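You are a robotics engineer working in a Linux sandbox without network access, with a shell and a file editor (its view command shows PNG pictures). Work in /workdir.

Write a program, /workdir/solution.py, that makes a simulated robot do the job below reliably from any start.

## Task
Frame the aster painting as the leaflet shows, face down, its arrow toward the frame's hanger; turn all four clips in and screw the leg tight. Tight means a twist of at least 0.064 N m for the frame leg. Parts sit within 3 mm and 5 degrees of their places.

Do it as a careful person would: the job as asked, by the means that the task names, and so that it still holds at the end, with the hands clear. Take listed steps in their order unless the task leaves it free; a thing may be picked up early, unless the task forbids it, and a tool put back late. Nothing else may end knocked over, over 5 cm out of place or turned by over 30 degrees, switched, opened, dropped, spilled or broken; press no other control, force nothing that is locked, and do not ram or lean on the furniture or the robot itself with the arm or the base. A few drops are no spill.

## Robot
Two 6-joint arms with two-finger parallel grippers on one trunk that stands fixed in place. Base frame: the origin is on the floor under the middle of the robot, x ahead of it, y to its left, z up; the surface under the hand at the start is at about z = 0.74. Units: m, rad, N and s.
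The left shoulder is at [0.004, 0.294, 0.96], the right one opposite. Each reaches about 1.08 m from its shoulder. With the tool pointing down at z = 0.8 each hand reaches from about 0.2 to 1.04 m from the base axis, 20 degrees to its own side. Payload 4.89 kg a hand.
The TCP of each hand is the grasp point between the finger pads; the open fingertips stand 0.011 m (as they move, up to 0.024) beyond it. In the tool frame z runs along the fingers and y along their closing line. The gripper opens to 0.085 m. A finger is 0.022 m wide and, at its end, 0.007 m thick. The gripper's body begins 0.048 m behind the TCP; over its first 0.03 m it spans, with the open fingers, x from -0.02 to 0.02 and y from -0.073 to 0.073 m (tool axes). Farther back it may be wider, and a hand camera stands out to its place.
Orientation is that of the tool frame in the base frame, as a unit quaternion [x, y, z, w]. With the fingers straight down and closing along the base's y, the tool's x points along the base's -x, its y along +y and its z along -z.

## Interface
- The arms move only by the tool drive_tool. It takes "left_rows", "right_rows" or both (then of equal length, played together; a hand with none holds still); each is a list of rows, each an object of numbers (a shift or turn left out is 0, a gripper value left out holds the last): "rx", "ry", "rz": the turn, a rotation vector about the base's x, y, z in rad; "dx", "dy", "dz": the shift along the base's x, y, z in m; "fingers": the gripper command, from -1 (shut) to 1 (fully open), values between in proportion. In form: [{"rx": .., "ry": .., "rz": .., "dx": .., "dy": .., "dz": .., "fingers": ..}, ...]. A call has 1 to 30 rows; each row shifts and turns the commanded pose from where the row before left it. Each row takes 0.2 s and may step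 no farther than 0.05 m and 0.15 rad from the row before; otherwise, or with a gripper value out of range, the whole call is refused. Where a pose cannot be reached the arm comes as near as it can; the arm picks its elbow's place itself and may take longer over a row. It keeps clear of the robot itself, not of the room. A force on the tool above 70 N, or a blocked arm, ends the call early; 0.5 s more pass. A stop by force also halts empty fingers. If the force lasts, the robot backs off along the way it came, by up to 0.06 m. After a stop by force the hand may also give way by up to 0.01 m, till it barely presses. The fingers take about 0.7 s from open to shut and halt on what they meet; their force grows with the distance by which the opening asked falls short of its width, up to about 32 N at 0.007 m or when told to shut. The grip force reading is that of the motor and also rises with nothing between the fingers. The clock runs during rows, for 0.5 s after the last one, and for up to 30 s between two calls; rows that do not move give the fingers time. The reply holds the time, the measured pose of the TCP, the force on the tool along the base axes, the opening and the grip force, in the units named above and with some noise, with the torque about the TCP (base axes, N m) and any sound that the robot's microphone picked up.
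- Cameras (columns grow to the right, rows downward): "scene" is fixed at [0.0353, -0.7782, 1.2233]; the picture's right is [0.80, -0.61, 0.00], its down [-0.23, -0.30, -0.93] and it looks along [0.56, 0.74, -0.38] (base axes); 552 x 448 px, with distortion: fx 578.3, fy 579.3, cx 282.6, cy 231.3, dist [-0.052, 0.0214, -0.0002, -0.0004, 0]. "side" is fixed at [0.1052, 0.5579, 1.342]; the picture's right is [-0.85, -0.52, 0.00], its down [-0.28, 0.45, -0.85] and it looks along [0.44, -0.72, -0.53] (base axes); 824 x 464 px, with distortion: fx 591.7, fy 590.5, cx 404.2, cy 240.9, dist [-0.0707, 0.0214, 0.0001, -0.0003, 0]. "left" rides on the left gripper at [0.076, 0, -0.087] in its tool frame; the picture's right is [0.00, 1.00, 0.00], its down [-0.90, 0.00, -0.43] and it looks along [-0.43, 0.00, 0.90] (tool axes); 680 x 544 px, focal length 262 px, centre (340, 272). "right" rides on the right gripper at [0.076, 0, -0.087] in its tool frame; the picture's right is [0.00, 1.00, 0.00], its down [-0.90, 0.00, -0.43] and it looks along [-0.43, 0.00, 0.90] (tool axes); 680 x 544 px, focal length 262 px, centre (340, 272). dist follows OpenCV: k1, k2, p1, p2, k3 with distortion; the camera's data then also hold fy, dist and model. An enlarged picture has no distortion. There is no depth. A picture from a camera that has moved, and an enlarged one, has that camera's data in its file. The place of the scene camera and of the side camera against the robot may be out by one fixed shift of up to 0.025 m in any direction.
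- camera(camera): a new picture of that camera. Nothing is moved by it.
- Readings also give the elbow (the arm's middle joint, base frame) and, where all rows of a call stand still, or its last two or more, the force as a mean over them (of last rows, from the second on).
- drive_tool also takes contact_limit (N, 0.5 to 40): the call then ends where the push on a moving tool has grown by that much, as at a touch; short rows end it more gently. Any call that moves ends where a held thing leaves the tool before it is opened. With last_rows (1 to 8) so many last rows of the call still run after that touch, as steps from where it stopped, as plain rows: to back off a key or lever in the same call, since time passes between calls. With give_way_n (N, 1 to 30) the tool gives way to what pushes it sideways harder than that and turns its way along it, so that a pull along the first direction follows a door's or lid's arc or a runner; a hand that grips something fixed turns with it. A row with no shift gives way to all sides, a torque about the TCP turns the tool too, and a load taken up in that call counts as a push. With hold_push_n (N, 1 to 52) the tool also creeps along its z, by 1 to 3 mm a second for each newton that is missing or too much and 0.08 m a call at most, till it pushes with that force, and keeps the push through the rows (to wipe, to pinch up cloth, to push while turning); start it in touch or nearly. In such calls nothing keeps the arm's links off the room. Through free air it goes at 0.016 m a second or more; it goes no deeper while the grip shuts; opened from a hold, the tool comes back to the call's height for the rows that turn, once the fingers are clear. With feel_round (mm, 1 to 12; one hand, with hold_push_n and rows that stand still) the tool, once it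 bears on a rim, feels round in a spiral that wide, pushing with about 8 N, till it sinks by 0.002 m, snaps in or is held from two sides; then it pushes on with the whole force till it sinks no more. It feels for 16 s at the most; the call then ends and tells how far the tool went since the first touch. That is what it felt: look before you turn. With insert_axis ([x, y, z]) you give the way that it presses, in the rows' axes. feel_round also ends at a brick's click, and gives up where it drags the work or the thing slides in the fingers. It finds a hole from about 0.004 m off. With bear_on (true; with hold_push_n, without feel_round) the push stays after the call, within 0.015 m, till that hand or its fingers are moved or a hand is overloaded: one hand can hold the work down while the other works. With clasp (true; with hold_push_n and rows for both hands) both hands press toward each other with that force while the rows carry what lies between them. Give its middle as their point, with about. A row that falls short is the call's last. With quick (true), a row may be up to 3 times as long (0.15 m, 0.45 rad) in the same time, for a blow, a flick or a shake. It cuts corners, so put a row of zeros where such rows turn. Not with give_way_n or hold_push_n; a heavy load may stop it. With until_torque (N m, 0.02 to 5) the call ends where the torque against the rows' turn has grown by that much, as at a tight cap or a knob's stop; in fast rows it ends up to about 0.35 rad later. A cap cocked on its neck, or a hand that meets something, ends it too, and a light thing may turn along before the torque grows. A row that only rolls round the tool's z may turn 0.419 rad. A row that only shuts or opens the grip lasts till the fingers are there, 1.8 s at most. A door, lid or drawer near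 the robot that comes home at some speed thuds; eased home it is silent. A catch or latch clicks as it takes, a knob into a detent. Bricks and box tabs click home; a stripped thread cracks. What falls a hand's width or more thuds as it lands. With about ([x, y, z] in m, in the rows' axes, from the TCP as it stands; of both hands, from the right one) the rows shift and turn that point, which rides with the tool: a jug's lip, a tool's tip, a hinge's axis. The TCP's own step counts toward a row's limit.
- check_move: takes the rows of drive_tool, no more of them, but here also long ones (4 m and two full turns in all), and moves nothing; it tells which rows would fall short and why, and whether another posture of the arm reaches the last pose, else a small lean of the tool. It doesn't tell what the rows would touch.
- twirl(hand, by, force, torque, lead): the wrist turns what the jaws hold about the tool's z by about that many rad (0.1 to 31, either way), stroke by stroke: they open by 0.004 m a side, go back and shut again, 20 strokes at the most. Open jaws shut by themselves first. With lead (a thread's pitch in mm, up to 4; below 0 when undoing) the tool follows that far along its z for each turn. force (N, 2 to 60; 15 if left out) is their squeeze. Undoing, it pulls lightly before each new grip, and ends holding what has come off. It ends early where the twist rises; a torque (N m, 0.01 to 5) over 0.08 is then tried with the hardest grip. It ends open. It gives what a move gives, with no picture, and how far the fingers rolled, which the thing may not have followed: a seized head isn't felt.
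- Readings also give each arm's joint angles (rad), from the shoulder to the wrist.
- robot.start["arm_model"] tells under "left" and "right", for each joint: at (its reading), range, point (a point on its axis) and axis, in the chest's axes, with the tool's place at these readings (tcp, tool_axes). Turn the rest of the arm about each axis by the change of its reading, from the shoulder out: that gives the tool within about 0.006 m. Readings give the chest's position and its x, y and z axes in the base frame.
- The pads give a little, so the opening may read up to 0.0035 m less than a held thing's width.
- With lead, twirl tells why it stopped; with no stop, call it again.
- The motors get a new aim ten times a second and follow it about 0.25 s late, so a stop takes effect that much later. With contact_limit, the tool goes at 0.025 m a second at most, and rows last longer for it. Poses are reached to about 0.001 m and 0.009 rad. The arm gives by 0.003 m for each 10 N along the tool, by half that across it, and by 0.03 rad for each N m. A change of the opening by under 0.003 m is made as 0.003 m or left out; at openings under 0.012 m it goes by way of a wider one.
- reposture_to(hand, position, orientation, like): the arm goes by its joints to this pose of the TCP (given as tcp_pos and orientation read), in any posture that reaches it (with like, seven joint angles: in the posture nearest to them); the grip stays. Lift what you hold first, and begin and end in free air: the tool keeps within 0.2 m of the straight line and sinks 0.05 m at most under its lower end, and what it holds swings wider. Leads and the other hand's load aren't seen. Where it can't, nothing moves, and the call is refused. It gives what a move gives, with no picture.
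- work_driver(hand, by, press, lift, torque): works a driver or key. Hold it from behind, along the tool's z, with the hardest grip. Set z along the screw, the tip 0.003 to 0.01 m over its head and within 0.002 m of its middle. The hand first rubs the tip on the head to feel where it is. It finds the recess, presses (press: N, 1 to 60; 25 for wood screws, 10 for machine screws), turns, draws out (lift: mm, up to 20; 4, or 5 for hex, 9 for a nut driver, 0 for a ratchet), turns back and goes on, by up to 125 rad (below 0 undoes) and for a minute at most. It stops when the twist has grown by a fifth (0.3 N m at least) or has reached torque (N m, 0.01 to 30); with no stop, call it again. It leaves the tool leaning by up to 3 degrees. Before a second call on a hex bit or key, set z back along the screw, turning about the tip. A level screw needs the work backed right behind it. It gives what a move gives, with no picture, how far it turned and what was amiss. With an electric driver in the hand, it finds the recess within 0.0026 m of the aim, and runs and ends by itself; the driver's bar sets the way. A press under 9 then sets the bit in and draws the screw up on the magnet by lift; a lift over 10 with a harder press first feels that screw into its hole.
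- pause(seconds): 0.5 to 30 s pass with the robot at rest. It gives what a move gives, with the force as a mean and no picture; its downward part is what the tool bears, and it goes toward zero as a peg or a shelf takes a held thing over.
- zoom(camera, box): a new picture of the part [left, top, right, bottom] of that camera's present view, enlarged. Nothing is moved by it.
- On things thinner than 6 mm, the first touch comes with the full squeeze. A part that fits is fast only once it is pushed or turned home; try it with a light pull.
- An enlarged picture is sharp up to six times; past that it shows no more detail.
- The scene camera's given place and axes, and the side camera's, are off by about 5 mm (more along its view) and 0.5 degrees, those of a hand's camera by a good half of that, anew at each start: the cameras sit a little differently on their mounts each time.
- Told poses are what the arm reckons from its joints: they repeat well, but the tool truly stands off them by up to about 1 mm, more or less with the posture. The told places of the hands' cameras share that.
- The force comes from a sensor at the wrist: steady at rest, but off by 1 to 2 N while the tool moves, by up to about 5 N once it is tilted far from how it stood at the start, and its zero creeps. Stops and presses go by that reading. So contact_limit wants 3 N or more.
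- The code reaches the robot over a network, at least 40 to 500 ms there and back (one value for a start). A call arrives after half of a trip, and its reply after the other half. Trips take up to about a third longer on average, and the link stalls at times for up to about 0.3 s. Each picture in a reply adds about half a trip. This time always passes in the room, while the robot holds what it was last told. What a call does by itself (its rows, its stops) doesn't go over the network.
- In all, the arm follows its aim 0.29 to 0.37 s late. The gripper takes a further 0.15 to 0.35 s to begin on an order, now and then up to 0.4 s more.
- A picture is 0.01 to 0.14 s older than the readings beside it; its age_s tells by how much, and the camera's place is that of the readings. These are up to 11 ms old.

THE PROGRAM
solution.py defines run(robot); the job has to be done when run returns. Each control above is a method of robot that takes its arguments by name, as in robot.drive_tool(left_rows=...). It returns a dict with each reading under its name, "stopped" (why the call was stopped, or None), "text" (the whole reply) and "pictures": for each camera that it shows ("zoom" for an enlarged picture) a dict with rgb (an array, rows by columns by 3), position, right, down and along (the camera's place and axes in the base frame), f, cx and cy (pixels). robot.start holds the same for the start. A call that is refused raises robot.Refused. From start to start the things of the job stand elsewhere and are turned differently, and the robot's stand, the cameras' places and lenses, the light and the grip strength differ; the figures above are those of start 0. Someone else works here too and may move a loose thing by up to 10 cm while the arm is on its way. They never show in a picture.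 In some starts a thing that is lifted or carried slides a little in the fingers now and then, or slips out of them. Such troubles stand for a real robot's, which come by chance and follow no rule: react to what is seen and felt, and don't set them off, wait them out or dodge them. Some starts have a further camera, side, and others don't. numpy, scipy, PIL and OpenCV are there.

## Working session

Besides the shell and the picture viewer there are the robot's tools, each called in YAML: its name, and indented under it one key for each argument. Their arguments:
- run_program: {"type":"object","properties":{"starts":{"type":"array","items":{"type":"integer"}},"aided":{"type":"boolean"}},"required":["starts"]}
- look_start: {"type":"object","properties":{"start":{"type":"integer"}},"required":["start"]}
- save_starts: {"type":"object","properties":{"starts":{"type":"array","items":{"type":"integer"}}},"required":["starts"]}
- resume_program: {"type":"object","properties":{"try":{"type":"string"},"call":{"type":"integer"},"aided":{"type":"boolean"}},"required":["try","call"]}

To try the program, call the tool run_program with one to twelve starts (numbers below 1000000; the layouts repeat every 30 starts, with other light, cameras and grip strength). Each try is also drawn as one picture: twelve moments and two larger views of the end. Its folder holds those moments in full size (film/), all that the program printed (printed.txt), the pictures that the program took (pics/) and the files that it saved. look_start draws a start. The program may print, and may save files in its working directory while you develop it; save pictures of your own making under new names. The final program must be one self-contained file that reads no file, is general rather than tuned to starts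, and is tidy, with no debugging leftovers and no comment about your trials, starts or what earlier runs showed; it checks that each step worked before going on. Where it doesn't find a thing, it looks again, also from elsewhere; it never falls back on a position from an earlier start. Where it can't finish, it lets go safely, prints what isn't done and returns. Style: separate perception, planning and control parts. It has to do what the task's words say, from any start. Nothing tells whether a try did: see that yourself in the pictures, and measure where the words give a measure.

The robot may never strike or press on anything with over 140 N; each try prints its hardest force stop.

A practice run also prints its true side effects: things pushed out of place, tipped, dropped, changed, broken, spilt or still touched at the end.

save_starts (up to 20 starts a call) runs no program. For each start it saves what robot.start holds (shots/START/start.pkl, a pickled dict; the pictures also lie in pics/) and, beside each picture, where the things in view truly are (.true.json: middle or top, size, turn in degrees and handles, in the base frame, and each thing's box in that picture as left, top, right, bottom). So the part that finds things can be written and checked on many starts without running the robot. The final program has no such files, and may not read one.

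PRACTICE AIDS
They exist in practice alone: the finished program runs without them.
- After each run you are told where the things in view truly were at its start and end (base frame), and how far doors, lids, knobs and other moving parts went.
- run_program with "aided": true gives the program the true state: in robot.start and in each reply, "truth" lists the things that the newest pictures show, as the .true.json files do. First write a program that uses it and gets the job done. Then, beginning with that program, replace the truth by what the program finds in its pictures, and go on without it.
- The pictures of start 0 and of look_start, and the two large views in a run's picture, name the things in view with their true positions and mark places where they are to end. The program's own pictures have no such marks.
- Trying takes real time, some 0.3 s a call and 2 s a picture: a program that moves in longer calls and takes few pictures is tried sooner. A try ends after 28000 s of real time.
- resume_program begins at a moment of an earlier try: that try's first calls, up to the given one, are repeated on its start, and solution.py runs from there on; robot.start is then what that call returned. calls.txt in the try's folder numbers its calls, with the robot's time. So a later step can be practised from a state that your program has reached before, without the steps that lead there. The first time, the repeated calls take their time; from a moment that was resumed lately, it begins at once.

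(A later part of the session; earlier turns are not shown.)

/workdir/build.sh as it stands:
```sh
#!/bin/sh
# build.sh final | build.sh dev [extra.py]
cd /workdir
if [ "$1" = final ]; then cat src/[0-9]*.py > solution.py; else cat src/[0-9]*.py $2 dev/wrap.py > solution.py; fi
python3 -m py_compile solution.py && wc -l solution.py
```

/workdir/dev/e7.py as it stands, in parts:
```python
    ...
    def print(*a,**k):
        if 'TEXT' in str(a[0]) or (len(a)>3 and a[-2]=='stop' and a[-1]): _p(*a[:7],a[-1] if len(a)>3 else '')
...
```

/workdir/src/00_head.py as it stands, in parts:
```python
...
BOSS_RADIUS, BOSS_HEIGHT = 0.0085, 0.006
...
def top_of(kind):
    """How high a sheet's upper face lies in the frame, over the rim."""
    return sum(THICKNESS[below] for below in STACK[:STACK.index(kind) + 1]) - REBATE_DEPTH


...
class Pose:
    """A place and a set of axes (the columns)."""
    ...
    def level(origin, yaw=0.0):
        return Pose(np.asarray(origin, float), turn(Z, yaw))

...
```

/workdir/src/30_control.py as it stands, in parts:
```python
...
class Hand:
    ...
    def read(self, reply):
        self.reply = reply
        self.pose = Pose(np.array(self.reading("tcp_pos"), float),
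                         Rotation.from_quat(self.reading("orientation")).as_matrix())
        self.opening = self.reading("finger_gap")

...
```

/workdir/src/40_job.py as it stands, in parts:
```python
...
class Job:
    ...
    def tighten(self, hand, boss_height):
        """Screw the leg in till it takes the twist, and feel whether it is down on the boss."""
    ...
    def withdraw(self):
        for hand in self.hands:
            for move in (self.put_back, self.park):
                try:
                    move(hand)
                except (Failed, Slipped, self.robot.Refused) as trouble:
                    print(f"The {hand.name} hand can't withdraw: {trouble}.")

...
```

run_program:
  starts: [441,479]

```text
start 441: the program ran to its end; ended at 647 s after 257 calls; force stops 0; side effects: none; picture: runs/040_start441/film.png
truly, at the start (base frame, m): acrylic pane middle [0.295, -0.225, 0.799], turned -90.0 degrees; window mount middle [0.43, 0.255, 0.799], turned -90.0 degrees; aster painting middle [0.43, -0.225, 0.799], turned -90.0 degrees; frame backboard middle [0.291, 0.255, 0.799], turned -90.0 degrees; frame leg middle [0.26, -0.055, 0.788], turned -90.0 degrees; picture frame leaflet middle [0.674, 0.105, 0.873], turned -101.0 degrees; left turn clip middle [0.402, 0.098, 0.767], turned to 0.0 degrees (shut 0.0, open 90.0); far turn clip middle [0.458, 0.047, 0.767], turned to 0.0 degrees (shut 0.0, open 90.0); picture frame middle [0.4, 0.015, 0.757], turned -90.0 degrees; picture frame drawing board middle [0.37, 0.015, 0.75], turned -90.0 degrees
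truly, at the end (base frame, m): acrylic pane middle [0.401, 0.013, 0.755], turned -90.0 degrees; window mount middle [0.401, 0.013, 0.757], turned -91.0 degrees; aster painting middle [0.4, 0.012, 0.759], turned -91.0 degrees; frame backboard middle [0.4, 0.013, 0.764], turned -91.0 degrees; frame leg middle [0.426, 0.012, 0.797], turned -91.0 degrees; right turn clip middle [0.408, -0.06, 0.767], turned to 89.4 degrees (shut 0.0, open 90.0); left turn clip middle [0.393, 0.085, 0.767], turned to 90.3 degrees (shut 0.0, open 90.0); near turn clip middle [0.353, -0.025, 0.767], turned to 89.6 degrees (shut 0.0, open 90.0); far turn clip middle [0.448, 0.054, 0.767], turned to 89.9 degrees (shut 0.0, open 90.0)
truly, parts that move: left turn clip turns from 0 (shut) to 90 (open) degrees: 0 at the start, 0 to 90.3 on the way, 90.3 at the end; far turn clip turns from 0 (shut) to 90 (open) degrees: 0 at the start, 0 to 89.9 on the way, 89.9 at the end; near turn clip turns from 0 (shut) to 90 (open) degrees: 0 at the start, 0 to 89.7 on the way, 89.6 at the end; right turn clip turns from 0 (shut) to 90 (open) degrees: 0 at the start, 0 to 89.4 on the way, 89.4 at the end
The leg has taken a twist of 0.12 N m.
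done

start 479: the program ran to its end; ended at 713 s after 258 calls; force stops 0; side effects: none; picture: runs/040_start479/film.png
truly, at the start (base frame, m): acrylic pane middle [0.295, -0.175, 0.799], turned -90.0 degrees; window mount middle [0.43, 0.305, 0.799], turned -90.0 degrees; aster painting middle [0.43, -0.175, 0.799], turned -90.0 degrees; frame backboard middle [0.291, 0.305, 0.799], turned -90.0 degrees; frame leg middle [0.26, -0.005, 0.788], turned -90.0 degrees; right turn clip middle [0.398, -0.018, 0.767], turned to 0.0 degrees (shut 0.0, open 90.0); picture frame leaflet middle [0.656, 0.12, 0.873], turned -84.0 degrees; light switch rocker middle [0.986, 0.4, 1.143], turned to 7.0 degrees (shut -7.0, open 7.0); near turn clip middle [0.342, 0.017, 0.767], turned to 0.0 degrees (shut 0.0, open 90.0); far turn clip middle [0.458, 0.097, 0.767], turned to 0.0 degrees (shut 0.0, open 90.0); picture frame middle [0.4, 0.065, 0.757], turned -90.0 degrees; picture frame drawing board middle [0.37, 0.065, 0.75], turned -90.0 degrees; left turn clip middle [0.402, 0.148, 0.767], turned to 0.0 degrees (shut 0.0, open 90.0)
truly, at the end (base frame, m): acrylic pane middle [0.401, 0.066, 0.755], turned -90.0 degrees; window mount middle [0.4, 0.066, 0.757], turned -90.0 degrees; aster painting middle [0.4, 0.067, 0.759], turned -90.0 degrees; frame backboard middle [0.401, 0.066, 0.764], turned -90.0 degrees; frame leg middle [0.427, 0.066, 0.797], turned -86.0 degrees; left turn clip middle [0.393, 0.139, 0.767], turned to 89.8 degrees (shut 0.0, open 90.0); right turn clip middle [0.409, -0.006, 0.767], turned to 90.0 degrees (shut 0.0, open 90.0); far turn clip middle [0.448, 0.109, 0.767], turned to 90.5 degrees (shut 0.0, open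 90.0); near turn clip middle [0.353, 0.028, 0.767], turned to 89.9 degrees (shut 0.0, open 90.0)
truly, parts that move: right turn clip turns from 0 (shut) to 90 (open) degrees: 0 at the start, 0 to 90 on the way, 90 at the end; light switch rocker turns from -7 (shut) to 7 (open) degrees: 7 at the start, 7 to 7 on the way, 7 at the end; near turn clip turns from 0 (shut) to 90 (open) degrees: 0 at the start, 0 to 89.9 on the way, 89.9 at the end; far turn clip turns from 0 (shut) to 90 (open) degrees: 0 at the start, 0 to 90.5 on the way, 90.5 at the end; left turn clip turns from 0 (shut) to 90 (open) degrees: 0 at the start, 0 to 89.8 on the way, 89.8 at the end
The leg has taken a twist of 0.12 N m.
done
```

```bash
cd /workdir && for s in 441 479; do grep -E 'tighten twirl|= height' runs/040_start$s/log.txt | tail -6 | sed -E 's/ M\[[^]]*\]//' | cut -c1-220; echo; done; ./build.sh final && cp solution.py tmp/solution_041.py
```

```text
    = height 0.7600
    = height 0.7632
    = height 0.7634
246 fit_leg>tighten twirl r t589 p[427.6  12.  848.6] F[0.7, -0.6, 0.3] gap 22.3/0 q7 0.6 || fingers rolled: 12.566 | strokes: 6
247 fit_leg>tighten twirl r t627 p[427.1  12.8 849.1] F[0.0, -0.3, 0.7] gap 22.7/0 q7 -0.1 || fingers rolled: 6.109 | strokes: 5 | stopped: the twist at the wrist rose to the torque asked for
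    = height 0.8311

    = height 0.7599
    = height 0.7630
    = height 0.7632
247 fit_leg>tighten twirl r t644 p[426.9  66.  848.5] F[0.2, -0.1, 0.6] gap 22.8/0 q7 0.7 || fingers rolled: 12.566 | strokes: 6
248 fit_leg>tighten twirl r t691 p[427.1  65.8 848.7] F[-0.2, -0.2, 0.5] gap 22.8/0 q7 0.6 || fingers rolled: 6.301 | strokes: 6 | stopped: the twist at the wrist rose to the torque asked for
    = height 0.8311

1394 solution.py
```

```bash
cd /workdir && cat > dev/x_tight.py <<'E'
def dev_run(robot):
    job = Job(robot)
    hand = job.hands[1]
    job.frame = Pose.level([0.401, 0.013, 0.7643]); job.active = hand
    real = hand.screw_in
    n = [0]
    def fake(torque, lead):
        n[0] += 1
        if n[0] == 1:
            hand.read(robot.twirl(hand=hand.name, by=2 * np.pi, force=15, lead=lead, torque=torque)); return False
        return real(torque, lead)
    hand.screw_in = fake
    job.tighten(hand, 0.7643 + top_of('backboard') + BOSS_HEIGHT); job.withdraw(); print('done')
E
./build.sh dev dev/x_tight.py; sed -n '243,248p' runs/040_start441/calls.txt | cut -c1-200
```

```text
1470 solution.py
243 529.1 s drive_tool
244 530.4 s drive_tool
245 537.1 s drive_tool
246 588.7 s twirl
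247 627.3 s twirl
248 628.8 s drive_tool
```

resume_program:
  try: "040_start441"
  call: 245

```text
start 441: the program ran to its end; ended at 664 s after 22 calls; force stops 0; side effects: none; picture: runs/041_start441/film.png
truly, at the start (base frame, m): acrylic pane middle [0.295, -0.225, 0.799], turned -90.0 degrees; window mount middle [0.43, 0.255, 0.799], turned -90.0 degrees; aster painting middle [0.43, -0.225, 0.799], turned -90.0 degrees; frame backboard middle [0.291, 0.255, 0.799], turned -90.0 degrees; frame leg middle [0.26, -0.055, 0.788], turned -90.0 degrees; picture frame leaflet middle [0.674, 0.105, 0.873], turned -101.0 degrees; left turn clip middle [0.402, 0.098, 0.767], turned to 0.0 degrees (shut 0.0, open 90.0); far turn clip middle [0.458, 0.047, 0.767], turned to 0.0 degrees (shut 0.0, open 90.0); picture frame middle [0.4, 0.015, 0.757], turned -90.0 degrees; picture frame drawing board middle [0.37, 0.015, 0.75], turned -90.0 degrees
truly, at the end (base frame, m): acrylic pane middle [0.401, 0.013, 0.755], turned -91.0 degrees; window mount middle [0.4, 0.013, 0.757], turned -91.0 degrees; aster painting middle [0.4, 0.012, 0.759], turned -91.0 degrees; frame backboard middle [0.401, 0.013, 0.764], turned -91.0 degrees; frame leg middle [0.427, 0.012, 0.797], turned -91.0 degrees; left turn clip middle [0.393, 0.085, 0.767], turned to 90.3 degrees (shut 0.0, open 90.0); right turn clip middle [0.408, -0.06, 0.767], turned to 89.4 degrees (shut 0.0, open 90.0); far turn clip middle [0.448, 0.054, 0.767], turned to 89.9 degrees (shut 0.0, open 90.0); picture frame leaflet middle [0.674, 0.105, 0.873], turned -101.0 degrees; near turn clip middle [0.353, -0.025, 0.767], turned to 89.6 degrees (shut 0.0, open 90.0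); picture frame middle [0.4, 0.012, 0.757], turned -91.0 degrees
truly, parts that move: left turn clip turns from 0 (shut) to 90 (open) degrees: 0 at the start, 0 to 90.3 on the way, 90.3 at the end; far turn clip turns from 0 (shut) to 90 (open) degrees: 0 at the start, 0 to 89.9 on the way, 89.9 at the end; near turn clip turns from 0 (shut) to 90 (open) degrees: 0 at the start, 0 to 89.7 on the way, 89.6 at the end; right turn clip turns from 0 (shut) to 90 (open) degrees: 0 at the start, 0 to 89.4 on the way, 89.4 at the end
The leg has taken a twist of 0.12 N m.
done
```

```bash
cd /workdir && sed -E 's/ M\[[^]]*\]//; s/stopped in row.*changed.*/TOUCH/' runs/041_start441/log.txt | cut -c1-200 | head -26; ./build.sh final
```

```text
1 tighten twirl r t566 p[427.3  11.5 848.8] F[0.0, 0.2, 0.2] gap 22.3/0 q7 0.6 || fingers rolled: 6.283 | strokes: 4
2 tighten drive r t568 p[427.3  11.5 848.8] F[-0.1, 0.1, -0.2] gap 14.8/38 q7 0.6
3 tighten drive r t570 p[427.2  11.4 848.8] F[0.0, -0.2, 0.0] gap 14.8/38 q7 0.9
4 tighten drive r t572 p[427.2  11.4 848.8] F[0.0, -0.7, 0.3] gap 37.4/0 q7 0.9
5 tighten drive r t573 p[427.3  11.3 890.8] F[0.4, 0.1, 0.2] gap 37.4/0 q7 0.9
6 tighten drive r t575 p[427.7  11.6 862.9] F[0.0, -0.8, 0.8] gap 0.0/31 q7 0.6
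7 tighten drive r t578 p[426.8  11.7 856.4] F[-0.6, 0.0, 1.8] gap 0.0/28 q7 0.6 || TOUCH
8 tighten drive r t579 p[426.9  11.7 856.4] F[-0.2, 0.3, 1.7] gap 0.0/27 q7 0.6 || TOUCH
    = height 0.8327
9 tighten drive r t580 p[426.9  11.4 866.5] F[-0.2, -1.1, 0.5] gap 0.0/30 q7 0.6
10 tighten drive r t582 p[426.9  11.4 866.5] F[-0.4, -0.4, 0.8] gap 36.7/0 q7 0.6
11 tighten drive r t585 p[427.1  11.7 824.7] F[0.3, -0.4, 0.7] gap 36.7/0 q7 0.6
12 tighten twirl r t645 p[426.3  12.1 824.4] F[-0.1, -0.5, 0.9] gap 22.3/0 q7 0.5 || fingers rolled: 11.868 | strokes: 7 | stopped: the twist at the wrist rose to the torque asked for
13 tighten drive r t646 p[426.3  12.2 824.4] F[-0.3, -0.6, 1.0] gap 14.8/38 q7 0.5
14 tighten drive r t649 p[426.   12.2 824.4] F[0.5, -1.0, 0.4] gap 14.8/38 q7 0.8
15 tighten drive r t650 p[426.   12.3 824.4] F[0.2, -0.9, 0.3] gap 37.4/0 q7 0.8
16 tighten drive r t652 p[426.1  11.7 866.4] F[0.1, -0.6, 0.3] gap 37.4/0 q7 0.8
17 tighten drive r t653 p[426.2  12.  863.3] F[0.4, -0.4, 1.2] gap 0.0/30 q7 0.6
18 tighten drive r t656 p[426.5  12.3 854.6] F[-0.6, -0.4, 2.0] gap 0.0/28 q7 0.6 || TOUCH
19 tighten drive r t657 p[426.5  12.3 854.6] F[-0.8, -0.2, 1.9] gap 0.0/28 q7 0.6 || TOUCH
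    = height 0.8309
20 tighten drive r t658 p[426.3  12.1 864.7] F[-0.3, 0.0, 0.3] gap 0.0/31 q7 0.6
21 withdraw>park drive l t660 p[ 420.3  349.5 1047.9] F[-0.1, -0.3, -0.2] gap 85.3/0 q7 -0.2
22 withdraw>park drive r t664 p[ 420.3 -349.7 1048. ] F[0.2, -0.1, 0.0] gap 0.0/31 q7 -0.2
1394 solution.py
```

run_program:
  starts: [601,602,603,604,605,606,607,608,609,610,611,612]

```text
start 601: the program ran to its end; ended at 631 s after 256 calls; force stops 0; side effects: none; picture: runs/042_start601/film.png
truly, at the start (base frame, m): acrylic pane middle [0.345, -0.275, 0.799], turned -90.0 degrees; window mount middle [0.48, 0.205, 0.799], turned -90.0 degrees; aster painting middle [0.48, -0.275, 0.799], turned -90.0 degrees; frame backboard middle [0.341, 0.205, 0.799], turned -90.0 degrees; frame leg middle [0.31, -0.105, 0.788], turned -90.0 degrees; picture frame leaflet middle [0.709, 0.033, 0.873], turned -90.0 degrees; left turn clip middle [0.452, 0.048, 0.767], turned to 0.0 degrees (shut 0.0, open 90.0); far turn clip middle [0.508, -0.003, 0.767], turned to 0.0 degrees (shut 0.0, open 90.0); picture frame middle [0.45, -0.035, 0.757], turned -90.0 degrees; picture frame drawing board middle [0.42, -0.035, 0.75], turned -90.0 degrees; near turn clip middle [0.392, -0.083, 0.767], turned to 0.0 degrees (shut 0.0, open 90.0); right turn clip middle [0.448, -0.118, 0.767], turned to 0.0 degrees (shut 0.0, open 90.0)
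truly, at the end (base frame, m): acrylic pane middle [0.449, -0.031, 0.755], turned -90.0 degrees; window mount middle [0.449, -0.031, 0.757], turned -90.0 degrees; aster painting middle [0.448, -0.031, 0.759], turned -91.0 degrees; frame backboard middle [0.448, -0.031, 0.764], turned -91.0 degrees; frame leg middle [0.474, -0.032, 0.797], turned -91.0 degrees; left turn clip middle [0.44, 0.041, 0.767], turned to 90.3 degrees (shut 0.0, open 90.0); right turn clip middle [0.456, -0.104, 0.767], turned to 89.6 degrees (shut 0.0, open 90.0); near turn clip middle [0.4, -0.069, 0.767], turned to 90.0 degrees (shut 0.0, open 90.0); far turn clip middle [0.496, 0.01, 0.767], turned to 90.3 degrees (shut 0.0, open 90.0)
truly, parts that move: left turn clip turns from 0 (shut) to 90 (open) degrees: 0 at the start, 0 to 90.3 on the way, 90.3 at the end; far turn clip turns from 0 (shut) to 90 (open) degrees: 0 at the start, 0 to 90.3 on the way, 90.3 at the end; near turn clip turns from 0 (shut) to 90 (open) degrees: 0 at the start, 0 to 90 on the way, 90 at the end; right turn clip turns from 0 (shut) to 90 (open) degrees: 0 at the start, 0 to 89.6 on the way, 89.6 at the end
The leg has taken a twist of 0.12 N m.
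The painting is framed, the clips are turned in and the leg is tight.

start 602: the program ran to its end; ended at 669 s after 255 calls; force stops 0; side effects: none; picture: runs/042_start602/film.png
truly, at the start (base frame, m): acrylic pane middle [0.295, -0.225, 0.799], turned -90.0 degrees; window mount middle [0.43, 0.255, 0.799], turned -90.0 degrees; aster painting middle [0.43, -0.225, 0.799], turned -90.0 degrees; frame backboard middle [0.291, 0.255, 0.799], turned -90.0 degrees; frame leg middle [0.26, -0.055, 0.788], turned -90.0 degrees; picture frame leaflet middle [0.663, 0.143, 0.873], turned -94.0 degrees; far turn clip middle [0.458, 0.047, 0.767], turned to 0.0 degrees (shut 0.0, open 90.0); right turn clip middle [0.398, -0.068, 0.767], turned to 0.0 degrees (shut 0.0, open 90.0); left turn clip middle [0.402, 0.098, 0.767], turned to 0.0 degrees (shut 0.0, open 90.0); near turn clip middle [0.342, -0.033, 0.767], turned to 0.0 degrees (shut 0.0, open 90.0); picture frame middle [0.4, 0.015, 0.757], turned -90.0 degrees; picture frame drawing board middle [0.37, 0.015, 0.75], turned -90.0 degrees
truly, at the end (base frame, m): acrylic pane middle [0.402, 0.024, 0.755], turned -90.0 degrees; window mount middle [0.401, 0.025, 0.757], turned -90.0 degrees; aster painting middle [0.401, 0.024, 0.759], turned -90.0 degrees; frame backboard middle [0.401, 0.025, 0.764], turned -90.0 degrees; frame leg middle [0.427, 0.025, 0.797], turned -90.0 degrees; left turn clip middle [0.394, 0.097, 0.767], turned to 90.1 degrees (shut 0.0, open 90.0); right turn clip middle [0.409, -0.048, 0.767], turned to 90.1 degrees (shut 0.0, open 90.0); far turn clip middle [0.449, 0.066, 0.767], turned to 90.2 degrees (shut 0.0, open 90.0); near turn clip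 middle [0.354, -0.014, 0.767], turned to 89.8 degrees (shut 0.0, open 90.0); picture frame leaflet middle [0.663, 0.143, 0.873], turned -94.0 degrees
truly, parts that move: far turn clip turns from 0 (shut) to 90 (open) degrees: 0 at the start, 0 to 90.2 on the way, 90.2 at the end; right turn clip turns from 0 (shut) to 90 (open) degrees: 0 at the start, 0 to 90.1 on the way, 90.1 at the end; left turn clip turns from 0 (shut) to 90 (open) degrees: 0 at the start, 0 to 90.1 on the way, 90.1 at the end; near turn clip turns from 0 (shut) to 90 (open) degrees: 0 at the start, 0 to 89.8 on the way, 89.8 at the end
The leg has taken a twist of 0.12 N m.
The painting is framed, the clips are turned in and the leg is tight.

start 603: the program ran to its end; ended at 653 s after 262 calls; force stops 0; side effects: none; picture: runs/042_start603/film.png
truly, at the start (base frame, m): acrylic pane middle [0.295, -0.225, 0.799], turned -90.0 degrees; window mount middle [0.43, 0.255, 0.799], turned -90.0 degrees; aster painting middle [0.43, -0.225, 0.799], turned -90.0 degrees; frame backboard middle [0.291, 0.255, 0.799], turned -90.0 degrees; frame leg middle [0.26, -0.055, 0.788], turned -90.0 degrees; picture frame leaflet middle [0.657, 0.018, 0.873], turned -87.0 degrees; right turn clip middle [0.398, -0.068, 0.767], turned to 0.0 degrees (shut 0.0, open 90.0); left turn clip middle [0.402, 0.098, 0.767], turned to 0.0 degrees (shut 0.0, open 90.0); far turn clip middle [0.458, 0.047, 0.767], turned to 0.0 degrees (shut 0.0, open 90.0); near turn clip middle [0.342, -0.033, 0.767], turned to 0.0 degrees (shut 0.0, open 90.0); picture frame middle [0.4, 0.015, 0.757], turned -90.0 degrees; picture frame drawing board middle [0.37, 0.015, 0.75], turned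 -90.0 degrees
truly, at the end (base frame, m): acrylic pane middle [0.399, 0.018, 0.755], turned -90.0 degrees; window mount middle [0.4, 0.019, 0.757], turned -90.0 degrees; aster painting middle [0.4, 0.019, 0.759], turned -90.0 degrees; frame backboard middle [0.4, 0.019, 0.764], turned -90.0 degrees; frame leg middle [0.426, 0.019, 0.797], turned -91.0 degrees; left turn clip middle [0.391, 0.091, 0.767], turned to 89.5 degrees (shut 0.0, open 90.0); right turn clip middle [0.408, -0.054, 0.767], turned to 90.5 degrees (shut 0.0, open 90.0); near turn clip middle [0.352, -0.019, 0.767], turned to 89.9 degrees (shut 0.0, open 90.0); far turn clip middle [0.447, 0.061, 0.767], turned to 89.6 degrees (shut 0.0, open 90.0)
truly, parts that move: right turn clip turns from 0 (shut) to 90 (open) degrees: 0 at the start, 0 to 90.6 on the way, 90.5 at the end; left turn clip turns from 0 (shut) to 90 (open) degrees: 0 at the start, 0 to 89.5 on the way, 89.5 at the end; far turn clip turns from 0 (shut) to 90 (open) degrees: 0 at the start, 0 to 89.6 on the way, 89.6 at the end; near turn clip turns from 0 (shut) to 90 (open) degrees: 0 at the start, 0 to 89.9 on the way, 89.9 at the end
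The leg has taken a twist of 0.12 N m.
The painting is framed, the clips are turned in and the leg is tight.

start 604: the program ran to its end; ended at 655 s after 251 calls; force stops 0; side effects: none; picture: runs/042_start604/film.png
truly, at the start (base frame, m): acrylic pane middle [0.295, -0.225, 0.799], turned -90.0 degrees; window mount middle [0.43, 0.255, 0.799], turned -90.0 degrees; aster painting middle [0.43, -0.225, 0.799], turned -90.0 degrees; frame backboard middle [0.291, 0.255, 0.799], turned -90.0 degrees; frame leg middle [0.26, -0.055, 0.788], turned -90.0 degrees; picture frame leaflet middle [0.676, -0.047, 0.873], turned -95.0 degrees; left turn clip middle [0.402, 0.098, 0.767], turned to 0.0 degrees (shut 0.0, open 90.0); far turn clip middle [0.458, 0.047, 0.767], turned to 0.0 degrees (shut 0.0, open 90.0); picture frame middle [0.4, 0.015, 0.757], turned -90.0 degrees; picture frame drawing board middle [0.37, 0.015, 0.75], turned -90.0 degrees; right turn clip middle [0.398, -0.068, 0.767], turned to 0.0 degrees (shut 0.0, open 90.0); near turn clip middle [0.342, -0.033, 0.767], turned to 0.0 degrees (shut 0.0, open 90.0)
truly, at the end (base frame, m): acrylic pane middle [0.401, 0.019, 0.755], turned -92.0 degrees; window mount middle [0.401, 0.019, 0.757], turned -92.0 degrees; aster painting middle [0.401, 0.02, 0.759], turned -92.0 degrees; frame backboard middle [0.401, 0.02, 0.764], turned -93.0 degrees; frame leg middle [0.427, 0.018, 0.797], turned -92.0 degrees; left turn clip middle [0.396, 0.092, 0.767], turned to 90.0 degrees (shut 0.0, open 90.0); right turn clip middle [0.406, -0.053, 0.767], turned to 90.3 degrees (shut 0.0, open 90.0); near turn clip middle [0.352, -0.017, 0.767], turned to 89.6 degrees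 (shut 0.0, open 90.0); far turn clip middle [0.45, 0.059, 0.767], turned to 89.0 degrees (shut 0.0, open 90.0)
truly, parts that move: left turn clip turns from 0 (shut) to 90 (open) degrees: 0 at the start, 0 to 90 on the way, 90 at the end; far turn clip turns from 0 (shut) to 90 (open) degrees: 0 at the start, 0 to 89 on the way, 89 at the end; right turn clip turns from 0 (shut) to 90 (open) degrees: 0 at the start, 0 to 90.3 on the way, 90.3 at the end; near turn clip turns from 0 (shut) to 90 (open) degrees: 0 at the start, 0 to 89.6 on the way, 89.6 at the end
The leg has taken a twist of 0.12 N m.
The painting is framed, the clips are turned in and the leg is tight.

start 605: the program ran to its end; ended at 658 s after 257 calls; force stops 0; side effects: none; picture: runs/042_start605/film.png
truly, at the start (base frame, m): acrylic pane middle [0.295, -0.225, 0.799], turned -90.0 degrees; window mount middle [0.43, 0.255, 0.799], turned -90.0 degrees; aster painting middle [0.43, -0.225, 0.799], turned -90.0 degrees; frame backboard middle [0.291, 0.255, 0.799], turned -90.0 degrees; frame leg middle [0.26, -0.055, 0.788], turned -90.0 degrees; picture frame leaflet middle [0.642, 0.012, 0.873], turned -90.0 degrees; right turn clip middle [0.398, -0.068, 0.767], turned to 0.0 degrees (shut 0.0, open 90.0); far turn clip middle [0.458, 0.047, 0.767], turned to 0.0 degrees (shut 0.0, open 90.0); left turn clip middle [0.402, 0.098, 0.767], turned to 0.0 degrees (shut 0.0, open 90.0); light switch rocker middle [0.986, 0.35, 1.143], turned to 7.0 degrees (shut -7.0, open 7.0); near turn clip middle [0.342, -0.033, 0.767], turned to 0.0 degrees (shut 0.0, open 90.0); picture frame middle [0.4, 0.015, 0.757], turned -90.0 degrees; picture frame drawing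 board middle [0.37, 0.015, 0.75], turned -90.0 degrees
truly, at the end (base frame, m): acrylic pane middle [0.399, 0.022, 0.755], turned -91.0 degrees; window mount middle [0.399, 0.022, 0.757], turned -91.0 degrees; aster painting middle [0.399, 0.023, 0.759], turned -91.0 degrees; frame backboard middle [0.399, 0.023, 0.764], turned -91.0 degrees; frame leg middle [0.425, 0.022, 0.797], turned -91.0 degrees; left turn clip middle [0.392, 0.095, 0.767], turned to 89.7 degrees (shut 0.0, open 90.0); right turn clip middle [0.406, -0.05, 0.767], turned to 89.4 degrees (shut 0.0, open 90.0); near turn clip middle [0.351, -0.015, 0.767], turned to 90.1 degrees (shut 0.0, open 90.0); far turn clip middle [0.447, 0.064, 0.767], turned to 90.9 degrees (shut 0.0, open 90.0)
truly, parts that move: right turn clip turns from 0 (shut) to 90 (open) degrees: 0 at the start, 0 to 89.4 on the way, 89.4 at the end; far turn clip turns from 0 (shut) to 90 (open) degrees: 0 at the start, 0 to 90.9 on the way, 90.9 at the end; left turn clip turns from 0 (shut) to 90 (open) degrees: 0 at the start, 0 to 89.7 on the way, 89.7 at the end; light switch rocker turns from -7 (shut) to 7 (open) degrees: 7 at the start, 7 to 7 on the way, 7 at the end; near turn clip turns from 0 (shut) to 90 (open) degrees: 0 at the start, 0 to 90.3 on the way, 90.1 at the end
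The leg has taken a twist of 0.12 N m.
The painting is framed, the clips are turned in and the leg is tight.

start 606: the program ran to its end; ended at 643 s after 252 calls; force stops 0; side effects: none; picture: runs/042_start606/film.png
truly, at the start (base frame, m): acrylic pane middle [0.295, -0.225, 0.799], turned -90.0 degrees; window mount middle [0.43, 0.255, 0.799], turned -90.0 degrees; aster painting middle [0.43, -0.225, 0.799], turned -90.0 degrees; frame backboard middle [0.291, 0.255, 0.799], turned -90.0 degrees; frame leg middle [0.26, -0.055, 0.788], turned -90.0 degrees; picture frame leaflet middle [0.669, 0.026, 0.873], turned -84.0 degrees; left turn clip middle [0.402, 0.098, 0.767], turned to 0.0 degrees (shut 0.0, open 90.0); far turn clip middle [0.458, 0.047, 0.767], turned to 0.0 degrees (shut 0.0, open 90.0); right turn clip middle [0.398, -0.068, 0.767], turned to 0.0 degrees (shut 0.0, open 90.0); picture frame middle [0.4, 0.015, 0.757], turned -90.0 degrees; picture frame drawing board middle [0.37, 0.015, 0.75], turned -90.0 degrees; near turn clip middle [0.342, -0.033, 0.767], turned to 0.0 degrees (shut 0.0, open 90.0)
truly, at the end (base frame, m): acrylic pane middle [0.397, 0.014, 0.755], turned -91.0 degrees; window mount middle [0.397, 0.013, 0.757], turned -91.0 degrees; aster painting middle [0.397, 0.013, 0.759], turned -91.0 degrees; frame backboard middle [0.397, 0.014, 0.764], turned -91.0 degrees; frame leg middle [0.423, 0.013, 0.797], turned -78.0 degrees; right turn clip middle [0.404, -0.06, 0.767], turned to 89.5 degrees (shut 0.0, open 90.0); left turn clip middle [0.39, 0.086, 0.767], turned to 90.5 degrees (shut 0.0, open 90.0); near turn clip middle [0.349, -0.024, 0.767], turned to 90.3 degrees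 (shut 0.0, open 90.0); far turn clip middle [0.445, 0.054, 0.767], turned to 90.0 degrees (shut 0.0, open 90.0)
truly, parts that move: left turn clip turns from 0 (shut) to 90 (open) degrees: 0 at the start, 0 to 90.5 on the way, 90.5 at the end; far turn clip turns from 0 (shut) to 90 (open) degrees: 0 at the start, 0 to 90 on the way, 90 at the end; right turn clip turns from 0 (shut) to 90 (open) degrees: 0 at the start, 0 to 89.5 on the way, 89.5 at the end; near turn clip turns from 0 (shut) to 90 (open) degrees: 0 at the start, 0 to 90.3 on the way, 90.3 at the end
The leg has taken a twist of 0.12 N m.
The painting is framed, the clips are turned in and the leg is tight.

start 607: the program ran to its end; ended at 652 s after 254 calls; force stops 0; side effects: none; picture: runs/042_start607/film.png
truly, at the start (base frame, m): acrylic pane middle [0.395, -0.225, 0.799], turned -90.0 degrees; window mount middle [0.53, 0.255, 0.799], turned -90.0 degrees; aster painting middle [0.53, -0.225, 0.799], turned -90.0 degrees; frame backboard middle [0.391, 0.255, 0.799], turned -90.0 degrees; frame leg middle [0.36, -0.055, 0.788], turned -90.0 degrees; left turn clip middle [0.502, 0.098, 0.767], turned to 0.0 degrees (shut 0.0, open 90.0); far turn clip middle [0.558, 0.047, 0.767], turned to 0.0 degrees (shut 0.0, open 90.0); picture frame middle [0.5, 0.015, 0.757], turned -90.0 degrees; picture frame drawing board middle [0.47, 0.015, 0.75], turned -90.0 degrees; near turn clip middle [0.442, -0.033, 0.767], turned to 0.0 degrees (shut 0.0, open 90.0); picture frame leaflet middle [0.784, -0.068, 0.873], turned -78.0 degrees; right turn clip middle [0.498, -0.068, 0.767], turned to 0.0 degrees (shut 0.0, open 90.0)
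truly, at the end (base frame, m): acrylic pane middle [0.498, 0.017, 0.755], turned -91.0 degrees; window mount middle [0.497, 0.017, 0.757], turned -92.0 degrees; aster painting middle [0.497, 0.017, 0.759], turned -92.0 degrees; frame backboard middle [0.497, 0.017, 0.764], turned -92.0 degrees; frame leg middle [0.523, 0.016, 0.797], turned -91.0 degrees; right turn clip middle [0.503, -0.056, 0.767], turned to 89.4 degrees (shut 0.0, open 90.0); left turn clip middle [0.491, 0.089, 0.767], turned to 89.9 degrees (shut 0.0, open 90.0); near turn clip middle [0.449, -0.02, 0.767], turned to 89.9 degrees (shut 0.0, open 90.0); far turn clip middle [0.546, 0.057, 0.767], turned to 89.8 degrees (shut 0.0, open 90.0)
truly, parts that move: left turn clip turns from 0 (shut) to 90 (open) degrees: 0 at the start, 0 to 89.9 on the way, 89.9 at the end; far turn clip turns from 0 (shut) to 90 (open) degrees: 0 at the start, 0 to 89.8 on the way, 89.8 at the end; near turn clip turns from 0 (shut) to 90 (open) degrees: 0 at the start, 0 to 89.9 on the way, 89.9 at the end; right turn clip turns from 0 (shut) to 90 (open) degrees: 0 at the start, 0 to 89.4 on the way, 89.4 at the end
The leg has taken a twist of 0.12 N m.
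The painting is framed, the clips are turned in and the leg is tight.

start 608: the program ran to its end; ended at 657 s after 251 calls; force stops 0; side effects: none; picture: runs/042_start608/film.png
truly, at the start (base frame, m): acrylic pane middle [0.395, -0.225, 0.799], turned -90.0 degrees; window mount middle [0.53, 0.255, 0.799], turned -90.0 degrees; aster painting middle [0.53, -0.225, 0.799], turned -90.0 degrees; frame backboard middle [0.391, 0.255, 0.799], turned -90.0 degrees; frame leg middle [0.36, -0.055, 0.788], turned -90.0 degrees; right turn clip middle [0.498, -0.068, 0.767], turned to 0.0 degrees (shut 0.0, open 90.0); near turn clip middle [0.442, -0.033, 0.767], turned to 0.0 degrees (shut 0.0, open 90.0); picture frame leaflet middle [0.79, 0.076, 0.873], turned -76.0 degrees; picture frame middle [0.5, 0.015, 0.757], turned -90.0 degrees; far turn clip middle [0.558, 0.047, 0.767], turned to 0.0 degrees (shut 0.0, open 90.0); picture frame drawing board middle [0.47, 0.015, 0.75], turned -90.0 degrees; left turn clip middle [0.502, 0.098, 0.767], turned to 0.0 degrees (shut 0.0, open 90.0)
truly, at the end (base frame, m): acrylic pane middle [0.498, 0.018, 0.755], turned -88.0 degrees; window mount middle [0.497, 0.017, 0.757], turned -88.0 degrees; aster painting middle [0.497, 0.017, 0.759], turned -89.0 degrees; frame backboard middle [0.498, 0.018, 0.764], turned -89.0 degrees; frame leg middle [0.524, 0.018, 0.797], turned -90.0 degrees; left turn clip middle [0.488, 0.09, 0.767], turned to 90.0 degrees (shut 0.0, open 90.0); right turn clip middle [0.508, -0.055, 0.767], turned to 90.2 degrees (shut 0.0, open 90.0); near turn clip middle [0.451, -0.021, 0.767], turned to 90.7 degrees (shut 0.0, open 90.0); far turn clip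 middle [0.544, 0.061, 0.767], turned to 90.2 degrees (shut 0.0, open 90.0)
truly, parts that move: right turn clip turns from 0 (shut) to 90 (open) degrees: 0 at the start, 0 to 90.2 on the way, 90.2 at the end; near turn clip turns from 0 (shut) to 90 (open) degrees: 0 at the start, 0 to 90.7 on the way, 90.7 at the end; far turn clip turns from 0 (shut) to 90 (open) degrees: 0 at the start, 0 to 90.2 on the way, 90.2 at the end; left turn clip turns from 0 (shut) to 90 (open) degrees: 0 at the start, 0 to 90 on the way, 90 at the end
Stopped: the leg doesn't get tight. Not done: screwing the leg on.

start 609: the program ran to its end; ended at 636 s after 253 calls; force stops 0; side effects: none; picture: runs/042_start609/film.png
truly, at the start (base frame, m): acrylic pane middle [0.295, -0.225, 0.799], turned -90.0 degrees; window mount middle [0.43, 0.255, 0.799], turned -90.0 degrees; aster painting middle [0.43, -0.225, 0.799], turned -90.0 degrees; frame backboard middle [0.291, 0.255, 0.799], turned -90.0 degrees; frame leg middle [0.26, -0.055, 0.788], turned -90.0 degrees; picture frame leaflet middle [0.681, 0.052, 0.873], turned -85.0 degrees; light switch rocker middle [0.986, 0.35, 1.143], turned to 7.0 degrees (shut -7.0, open 7.0); left turn clip middle [0.402, 0.098, 0.767], turned to 0.0 degrees (shut 0.0, open 90.0); far turn clip middle [0.458, 0.047, 0.767], turned to 0.0 degrees (shut 0.0, open 90.0); right turn clip middle [0.398, -0.068, 0.767], turned to 0.0 degrees (shut 0.0, open 90.0)
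truly, at the end (base frame, m): window mount middle [0.401, 0.023, 0.757], turned -91.0 degrees; aster painting middle [0.401, 0.024, 0.759], turned -91.0 degrees; frame backboard middle [0.402, 0.023, 0.764], turned -91.0 degrees; frame leg middle [0.428, 0.023, 0.797], turned -91.0 degrees; left turn clip middle [0.394, 0.095, 0.767], turned to 89.9 degrees (shut 0.0, open 90.0); right turn clip middle [0.409, -0.05, 0.767], turned to 90.1 degrees (shut 0.0, open 90.0); far turn clip middle [0.449, 0.064, 0.767], turned to 89.5 degrees (shut 0.0, open 90.0); near turn clip middle [0.353, -0.015, 0.767], turned to 90.0 degrees (shut 0.0, open 90.0)
truly, parts that move: light switch rocker turns from -7 (shut) to 7 (open) degrees: 7 at the start, 7 to 7 on the way, 7 at the end; left turn clip turns from 0 (shut) to 90 (open) degrees: 0 at the start, 0 to 89.9 on the way, 89.9 at the end; far turn clip turns from 0 (shut) to 90 (open) degrees: 0 at the start, 0 to 89.5 on the way, 89.5 at the end; right turn clip turns from 0 (shut) to 90 (open) degrees: 0 at the start, 0 to 90.1 on the way, 90.1 at the end; near turn clip turns from 0 (shut) to 90 (open) degrees: 0 at the start, 0 to 90 on the way, 90 at the end
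The leg has taken a twist of 0.12 N m.
The painting is framed, the clips are turned in and the leg is tight.

start 610: the program ran to its end; ended at 690 s after 252 calls; force stops 0; side effects: none; picture: runs/042_start610/film.png
truly, at the start (base frame, m): acrylic pane middle [0.345, -0.325, 0.799], turned -90.0 degrees; window mount middle [0.48, 0.155, 0.799], turned -90.0 degrees; aster painting middle [0.48, -0.325, 0.799], turned -90.0 degrees; frame backboard middle [0.341, 0.155, 0.799], turned -90.0 degrees; frame leg middle [0.31, -0.155, 0.788], turned -90.0 degrees; left turn clip middle [0.452, -0.002, 0.767], turned to 0.0 degrees (shut 0.0, open 90.0); far turn clip middle [0.508, -0.053, 0.767], turned to 0.0 degrees (shut 0.0, open 90.0); picture frame leaflet middle [0.731, -0.086, 0.873], turned -90.0 degrees; picture frame middle [0.45, -0.085, 0.757], turned -90.0 degrees; picture frame drawing board middle [0.42, -0.085, 0.75], turned -90.0 degrees; right turn clip middle [0.448, -0.168, 0.767], turned to 0.0 degrees (shut 0.0, open 90.0); near turn clip middle [0.392, -0.133, 0.767], turned to 0.0 degrees (shut 0.0, open 90.0)
truly, at the end (base frame, m): acrylic pane middle [0.451, -0.081, 0.755], turned -90.0 degrees; window mount middle [0.45, -0.081, 0.757], turned -90.0 degrees; aster painting middle [0.45, -0.081, 0.759], turned -90.0 degrees; frame backboard middle [0.451, -0.081, 0.764], turned -90.0 degrees; frame leg middle [0.477, -0.082, 0.797], turned -91.0 degrees; left turn clip middle [0.442, -0.009, 0.767], turned to 89.8 degrees (shut 0.0, open 90.0); right turn clip middle [0.459, -0.154, 0.767], turned to 90.3 degrees (shut 0.0, open 90.0); near turn clip middle [0.403, -0.12, 0.767], turned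 to 90.5 degrees (shut 0.0, open 90.0); far turn clip middle [0.498, -0.04, 0.767], turned to 89.7 degrees (shut 0.0, open 90.0)
truly, parts that move: left turn clip turns from 0 (shut) to 90 (open) degrees: 0 at the start, 0 to 89.8 on the way, 89.8 at the end; far turn clip turns from 0 (shut) to 90 (open) degrees: 0 at the start, 0 to 89.7 on the way, 89.7 at the end; right turn clip turns from 0 (shut) to 90 (open) degrees: 0 at the start, 0 to 90.3 on the way, 90.3 at the end; near turn clip turns from 0 (shut) to 90 (open) degrees: 0 at the start, 0 to 90.5 on the way, 90.5 at the end
The leg has taken a twist of 0.12 N m.
The painting is framed, the clips are turned in and the leg is tight.

start 611: the program ran to its end; ended at 625 s after 254 calls; force stops 0; side effects: none; picture: runs/042_start611/film.png
truly, at the start (base frame, m): acrylic pane middle [0.395, -0.125, 0.799], turned -90.0 degrees; window mount middle [0.53, 0.355, 0.799], turned -90.0 degrees; aster painting middle [0.53, -0.125, 0.799], turned -90.0 degrees; frame backboard middle [0.391, 0.355, 0.799], turned -90.0 degrees; frame leg middle [0.36, 0.045, 0.788], turned -90.0 degrees; right turn clip middle [0.498, 0.032, 0.767], turned to 0.0 degrees (shut 0.0, open 90.0); near turn clip middle [0.442, 0.067, 0.767], turned to 0.0 degrees (shut 0.0, open 90.0); left turn clip middle [0.502, 0.198, 0.767], turned to 0.0 degrees (shut 0.0, open 90.0); picture frame middle [0.5, 0.115, 0.757], turned -90.0 degrees; far turn clip middle [0.558, 0.147, 0.767], turned to 0.0 degrees (shut 0.0, open 90.0); picture frame drawing board middle [0.47, 0.115, 0.75], turned -90.0 degrees; picture frame leaflet middle [0.78, 0.174, 0.873], turned -83.0 degrees
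truly, at the end (base frame, m): acrylic pane middle [0.497, 0.117, 0.755], turned -90.0 degrees; window mount middle [0.497, 0.116, 0.757], turned -90.0 degrees; aster painting middle [0.498, 0.117, 0.759], turned -90.0 degrees; frame backboard middle [0.497, 0.116, 0.764], turned -90.0 degrees; frame leg middle [0.523, 0.116, 0.797], turned -104.0 degrees; left turn clip middle [0.489, 0.189, 0.767], turned to 89.5 degrees (shut 0.0, open 90.0); right turn clip middle [0.506, 0.044, 0.767], turned to 91.6 degrees (shut 0.0, open 90.0); near turn clip middle [0.45, 0.078, 0.767], turned to 90.1 degrees (shut 0.0, open 90.0); far turn clip middle [0.544, 0.159, 0.767], turned to 89.8 degrees (shut 0.0, open 90.0)
truly, parts that move: right turn clip turns from 0 (shut) to 90 (open) degrees: 0 at the start, 0 to 91.8 on the way, 91.6 at the end; near turn clip turns from 0 (shut) to 90 (open) degrees: 0 at the start, 0 to 90.1 on the way, 90.1 at the end; left turn clip turns from 0 (shut) to 90 (open) degrees: 0 at the start, 0 to 89.5 on the way, 89.5 at the end; far turn clip turns from 0 (shut) to 90 (open) degrees: 0 at the start, 0 to 89.8 on the way, 89.8 at the end
The leg has taken a twist of 0.12 N m.
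The painting is framed, the clips are turned in and the leg is tight.

start 612: the program ran to its end; ended at 666 s after 253 calls; force stops 0; side effects: none; picture: runs/042_start612/film.png
truly, at the start (base frame, m): acrylic pane middle [0.295, -0.175, 0.799], turned -90.0 degrees; window mount middle [0.43, 0.305, 0.799], turned -90.0 degrees; aster painting middle [0.43, -0.175, 0.799], turned -90.0 degrees; frame backboard middle [0.291, 0.305, 0.799], turned -90.0 degrees; frame leg middle [0.26, -0.005, 0.788], turned -90.0 degrees; right turn clip middle [0.398, -0.018, 0.767], turned to 0.0 degrees (shut 0.0, open 90.0); near turn clip middle [0.342, 0.017, 0.767], turned to 0.0 degrees (shut 0.0, open 90.0); picture frame leaflet middle [0.68, 0.116, 0.873], turned -101.0 degrees; far turn clip middle [0.458, 0.097, 0.767], turned to 0.0 degrees (shut 0.0, open 90.0); picture frame middle [0.4, 0.065, 0.757], turned -90.0 degrees; picture frame drawing board middle [0.37, 0.065, 0.75], turned -90.0 degrees; left turn clip middle [0.402, 0.148, 0.767], turned to 0.0 degrees (shut 0.0, open 90.0)
truly, at the end (base frame, m): acrylic pane middle [0.4, 0.071, 0.755], turned -88.0 degrees; window mount middle [0.4, 0.07, 0.757], turned -89.0 degrees; aster painting middle [0.4, 0.07, 0.759], turned -89.0 degrees; frame backboard middle [0.4, 0.071, 0.764], turned -89.0 degrees; frame leg middle [0.426, 0.071, 0.797], turned -91.0 degrees; left turn clip middle [0.39, 0.143, 0.767], turned to 90.0 degrees (shut 0.0, open 90.0); right turn clip middle [0.41, -0.002, 0.767], turned to 91.3 degrees (shut 0.0, open 90.0); far turn clip middle [0.446, 0.114, 0.767], turned to 89.8 degrees (shut 0.0, open 90.0); near turn clip middle [0.353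, 0.031, 0.767], turned to 89.7 degrees (shut 0.0, open 90.0)
truly, parts that move: right turn clip turns from 0 (shut) to 90 (open) degrees: 0 at the start, 0 to 91.3 on the way, 91.3 at the end; near turn clip turns from 0 (shut) to 90 (open) degrees: 0 at the start, 0 to 89.7 on the way, 89.7 at the end; far turn clip turns from 0 (shut) to 90 (open) degrees: 0 at the start, 0 to 89.8 on the way, 89.8 at the end; left turn clip turns from 0 (shut) to 90 (open) degrees: 0 at the start, 0 to 90 on the way, 90 at the end
The leg has taken a twist of 0.12 N m.
The painting is framed, the clips are turned in and the leg is tight.
```

```bash
cd /workdir && tail -22 runs/042_start608/calls.txt; ls runs/042_start608 runs/042_start608/pics | tail -12; cat dev/x_show.py; cat dev/wrap.py | head -80
```

```text
230 521.2 s drive_tool
231 522.7 s drive_tool
232 524.3 s drive_tool
233 527.5 s drive_tool
234 527.7 s camera
235 534.0 s drive_tool
236 535.4 s drive_tool
237 537.8 s drive_tool
238 539.9 s drive_tool
239 541.3 s drive_tool
240 551.5 s drive_tool
241 601.9 s twirl
242 638.6 s twirl
243 640.0 s drive_tool
244 642.6 s drive_tool
245 644.2 s drive_tool
246 645.5 s drive_tool
247 648.1 s drive_tool
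248 650.7 s drive_tool
249 651.9 s drive_tool
250 653.6 s drive_tool
251 657.2 s drive_tool
245_left.json
245_left.png
254_left.json
254_left.png
264_left.json
264_left.png
267_right.json
267_right.png
269_right.json
269_right.png
275_right.json
275_right.png

def dev_run(robot):
    s = robot.start
    print('\n'.join(l for l in s['text'].split('\n') if not any(k in l for k in ('elbow', 'chest', 'left_'))))
    rep = robot.camera(camera='right')
    for t in rep.get('truth', []):
        if t['name'] in ('acrylic pane', 'picture frame'): print(t['name'], t['centre'], t.get('yaw'), t.get('tilt'), t.get('foot_top_z'))


# ======== development wrapper (not part of the final program) ========
import pickle as _pickle, traceback as _tb, inspect as _inspect
np.set_printoptions(precision=4, suppress=True, linewidth=220)
_LOG = open('log.txt', 'w')
_VIEWS = []
_TRUTH = {}
def _log(*a):
    print(*a, file=_LOG); _LOG.flush()
def _fmt(x):
    if isinstance(x, Pose): return 'P(%s x%s z%s)' % ((x.origin*1e3).round(1), x.x.round(3), x.z.round(3))
    if isinstance(x, Clip): return 'Clip(%s,%.0f)' % ((x.screw[:2]*1e3).round(1), x.to_go)
    if isinstance(x, (list, tuple)): return '[' + ', '.join(_fmt(i) for i in x) + ']'
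    if isinstance(x, (float, np.floating)): return '%.4f' % x
    return str(x).replace('\n', '')
def _where():
    return '>'.join(f.function for f in _inspect.stack(0)[::-1] if isinstance(f.frame.f_locals.get('self'), Job) and f.function not in ('work', 'go', 'look_from'))
class _Robot:
    def __init__(s, r): s.r = r; s.start = r.start; s.Refused = r.Refused; s.n = 0; s.last = {}
    def __getattr__(s, name):
        def call(**k):
            s.n += 1
            rep = getattr(s.r, name)(**k)
            side = k.get('hand') or ('left' if 'left_rows' in k else 'right' if 'right_rows' in k else None)
            o = '%d %s %s' % (s.n, _where(), name[:5])
            if side and side+'_tcp_pos' in rep:
                g = lambda key: rep.get(side+'_'+key)
                o += ' %s t%.0f p%s F%s M%s gap %.1f/%.0f q7 %.1f' % (side[0], rep['time_s'], (np.array(g('tcp_pos'))*1e3).round(1), g('contact_force'), g('moment'), g('finger_gap')*1e3, g('grasp_force'), g('joint angles')[-1])
                ex = [l for l in rep['text'].split('\n') if not l.startswith(('left_', 'right_', 'chest', 'time_s', 'left joints', 'right joints'))]
                if ex: o += ' || ' + ' | '.join(ex)[:260]
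            _log(o)
            for t in rep.get('truth', []):
                v = {q: t[q] for q in ('centre', 'yaw', 'tilt', 'now') if q in t}
                if s.last.get(t['name']) != v and name == 'camera':
                    s.last[t['name']] = v; _log('      T', t['name'], *v.values())
                _TRUTH[t['name']] = t
            return rep
        return call
def _trace(name):
    f = globals()[name]
    def g(*a, **k):
        r = f(*a, **k); _log('    =', name, _fmt(r)); return r
    globals()[name] = g
for _n in TRACED if 'TRACED' in globals() else ('spot_frame', 'spot_board', 'calibrate', 'fit_wooden_top', 'find_clips', 'find_boss', 'find_stands', 'fit_standing', 'read_face', 'find_lying', 'find_leg'):
    if _n in globals(): _trace(_n)
_look = Hand.look
def _look2(self):
    v = _look(self)
    _VIEWS.append(dict(n=self.robot.n, where=_where(), name=self.name, tool=(v.tool.origin, v.tool.axes), opening=v.opening, mount=self.mount, gains=self.gains, told=(v.told.origin, v.told.axes), truth=dict(_TRUTH)))
    return v
Hand.look = _look2
_hu = Hand.height_under
def _hu2(self, *a):
    r = _hu(self, *a); _log('    = height', _fmt(r)); return r
Hand.height_under = _hu2
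_run = run
def run(robot):
    try:
        (dev_run if 'dev_run' in globals() else _run)(_Robot(robot))
    except Exception:
        _log(_tb.format_exc()); print(_tb.format_exc()[-700:])
    _pickle.dump(_VIEWS, open('views.pkl', 'wb'))
```

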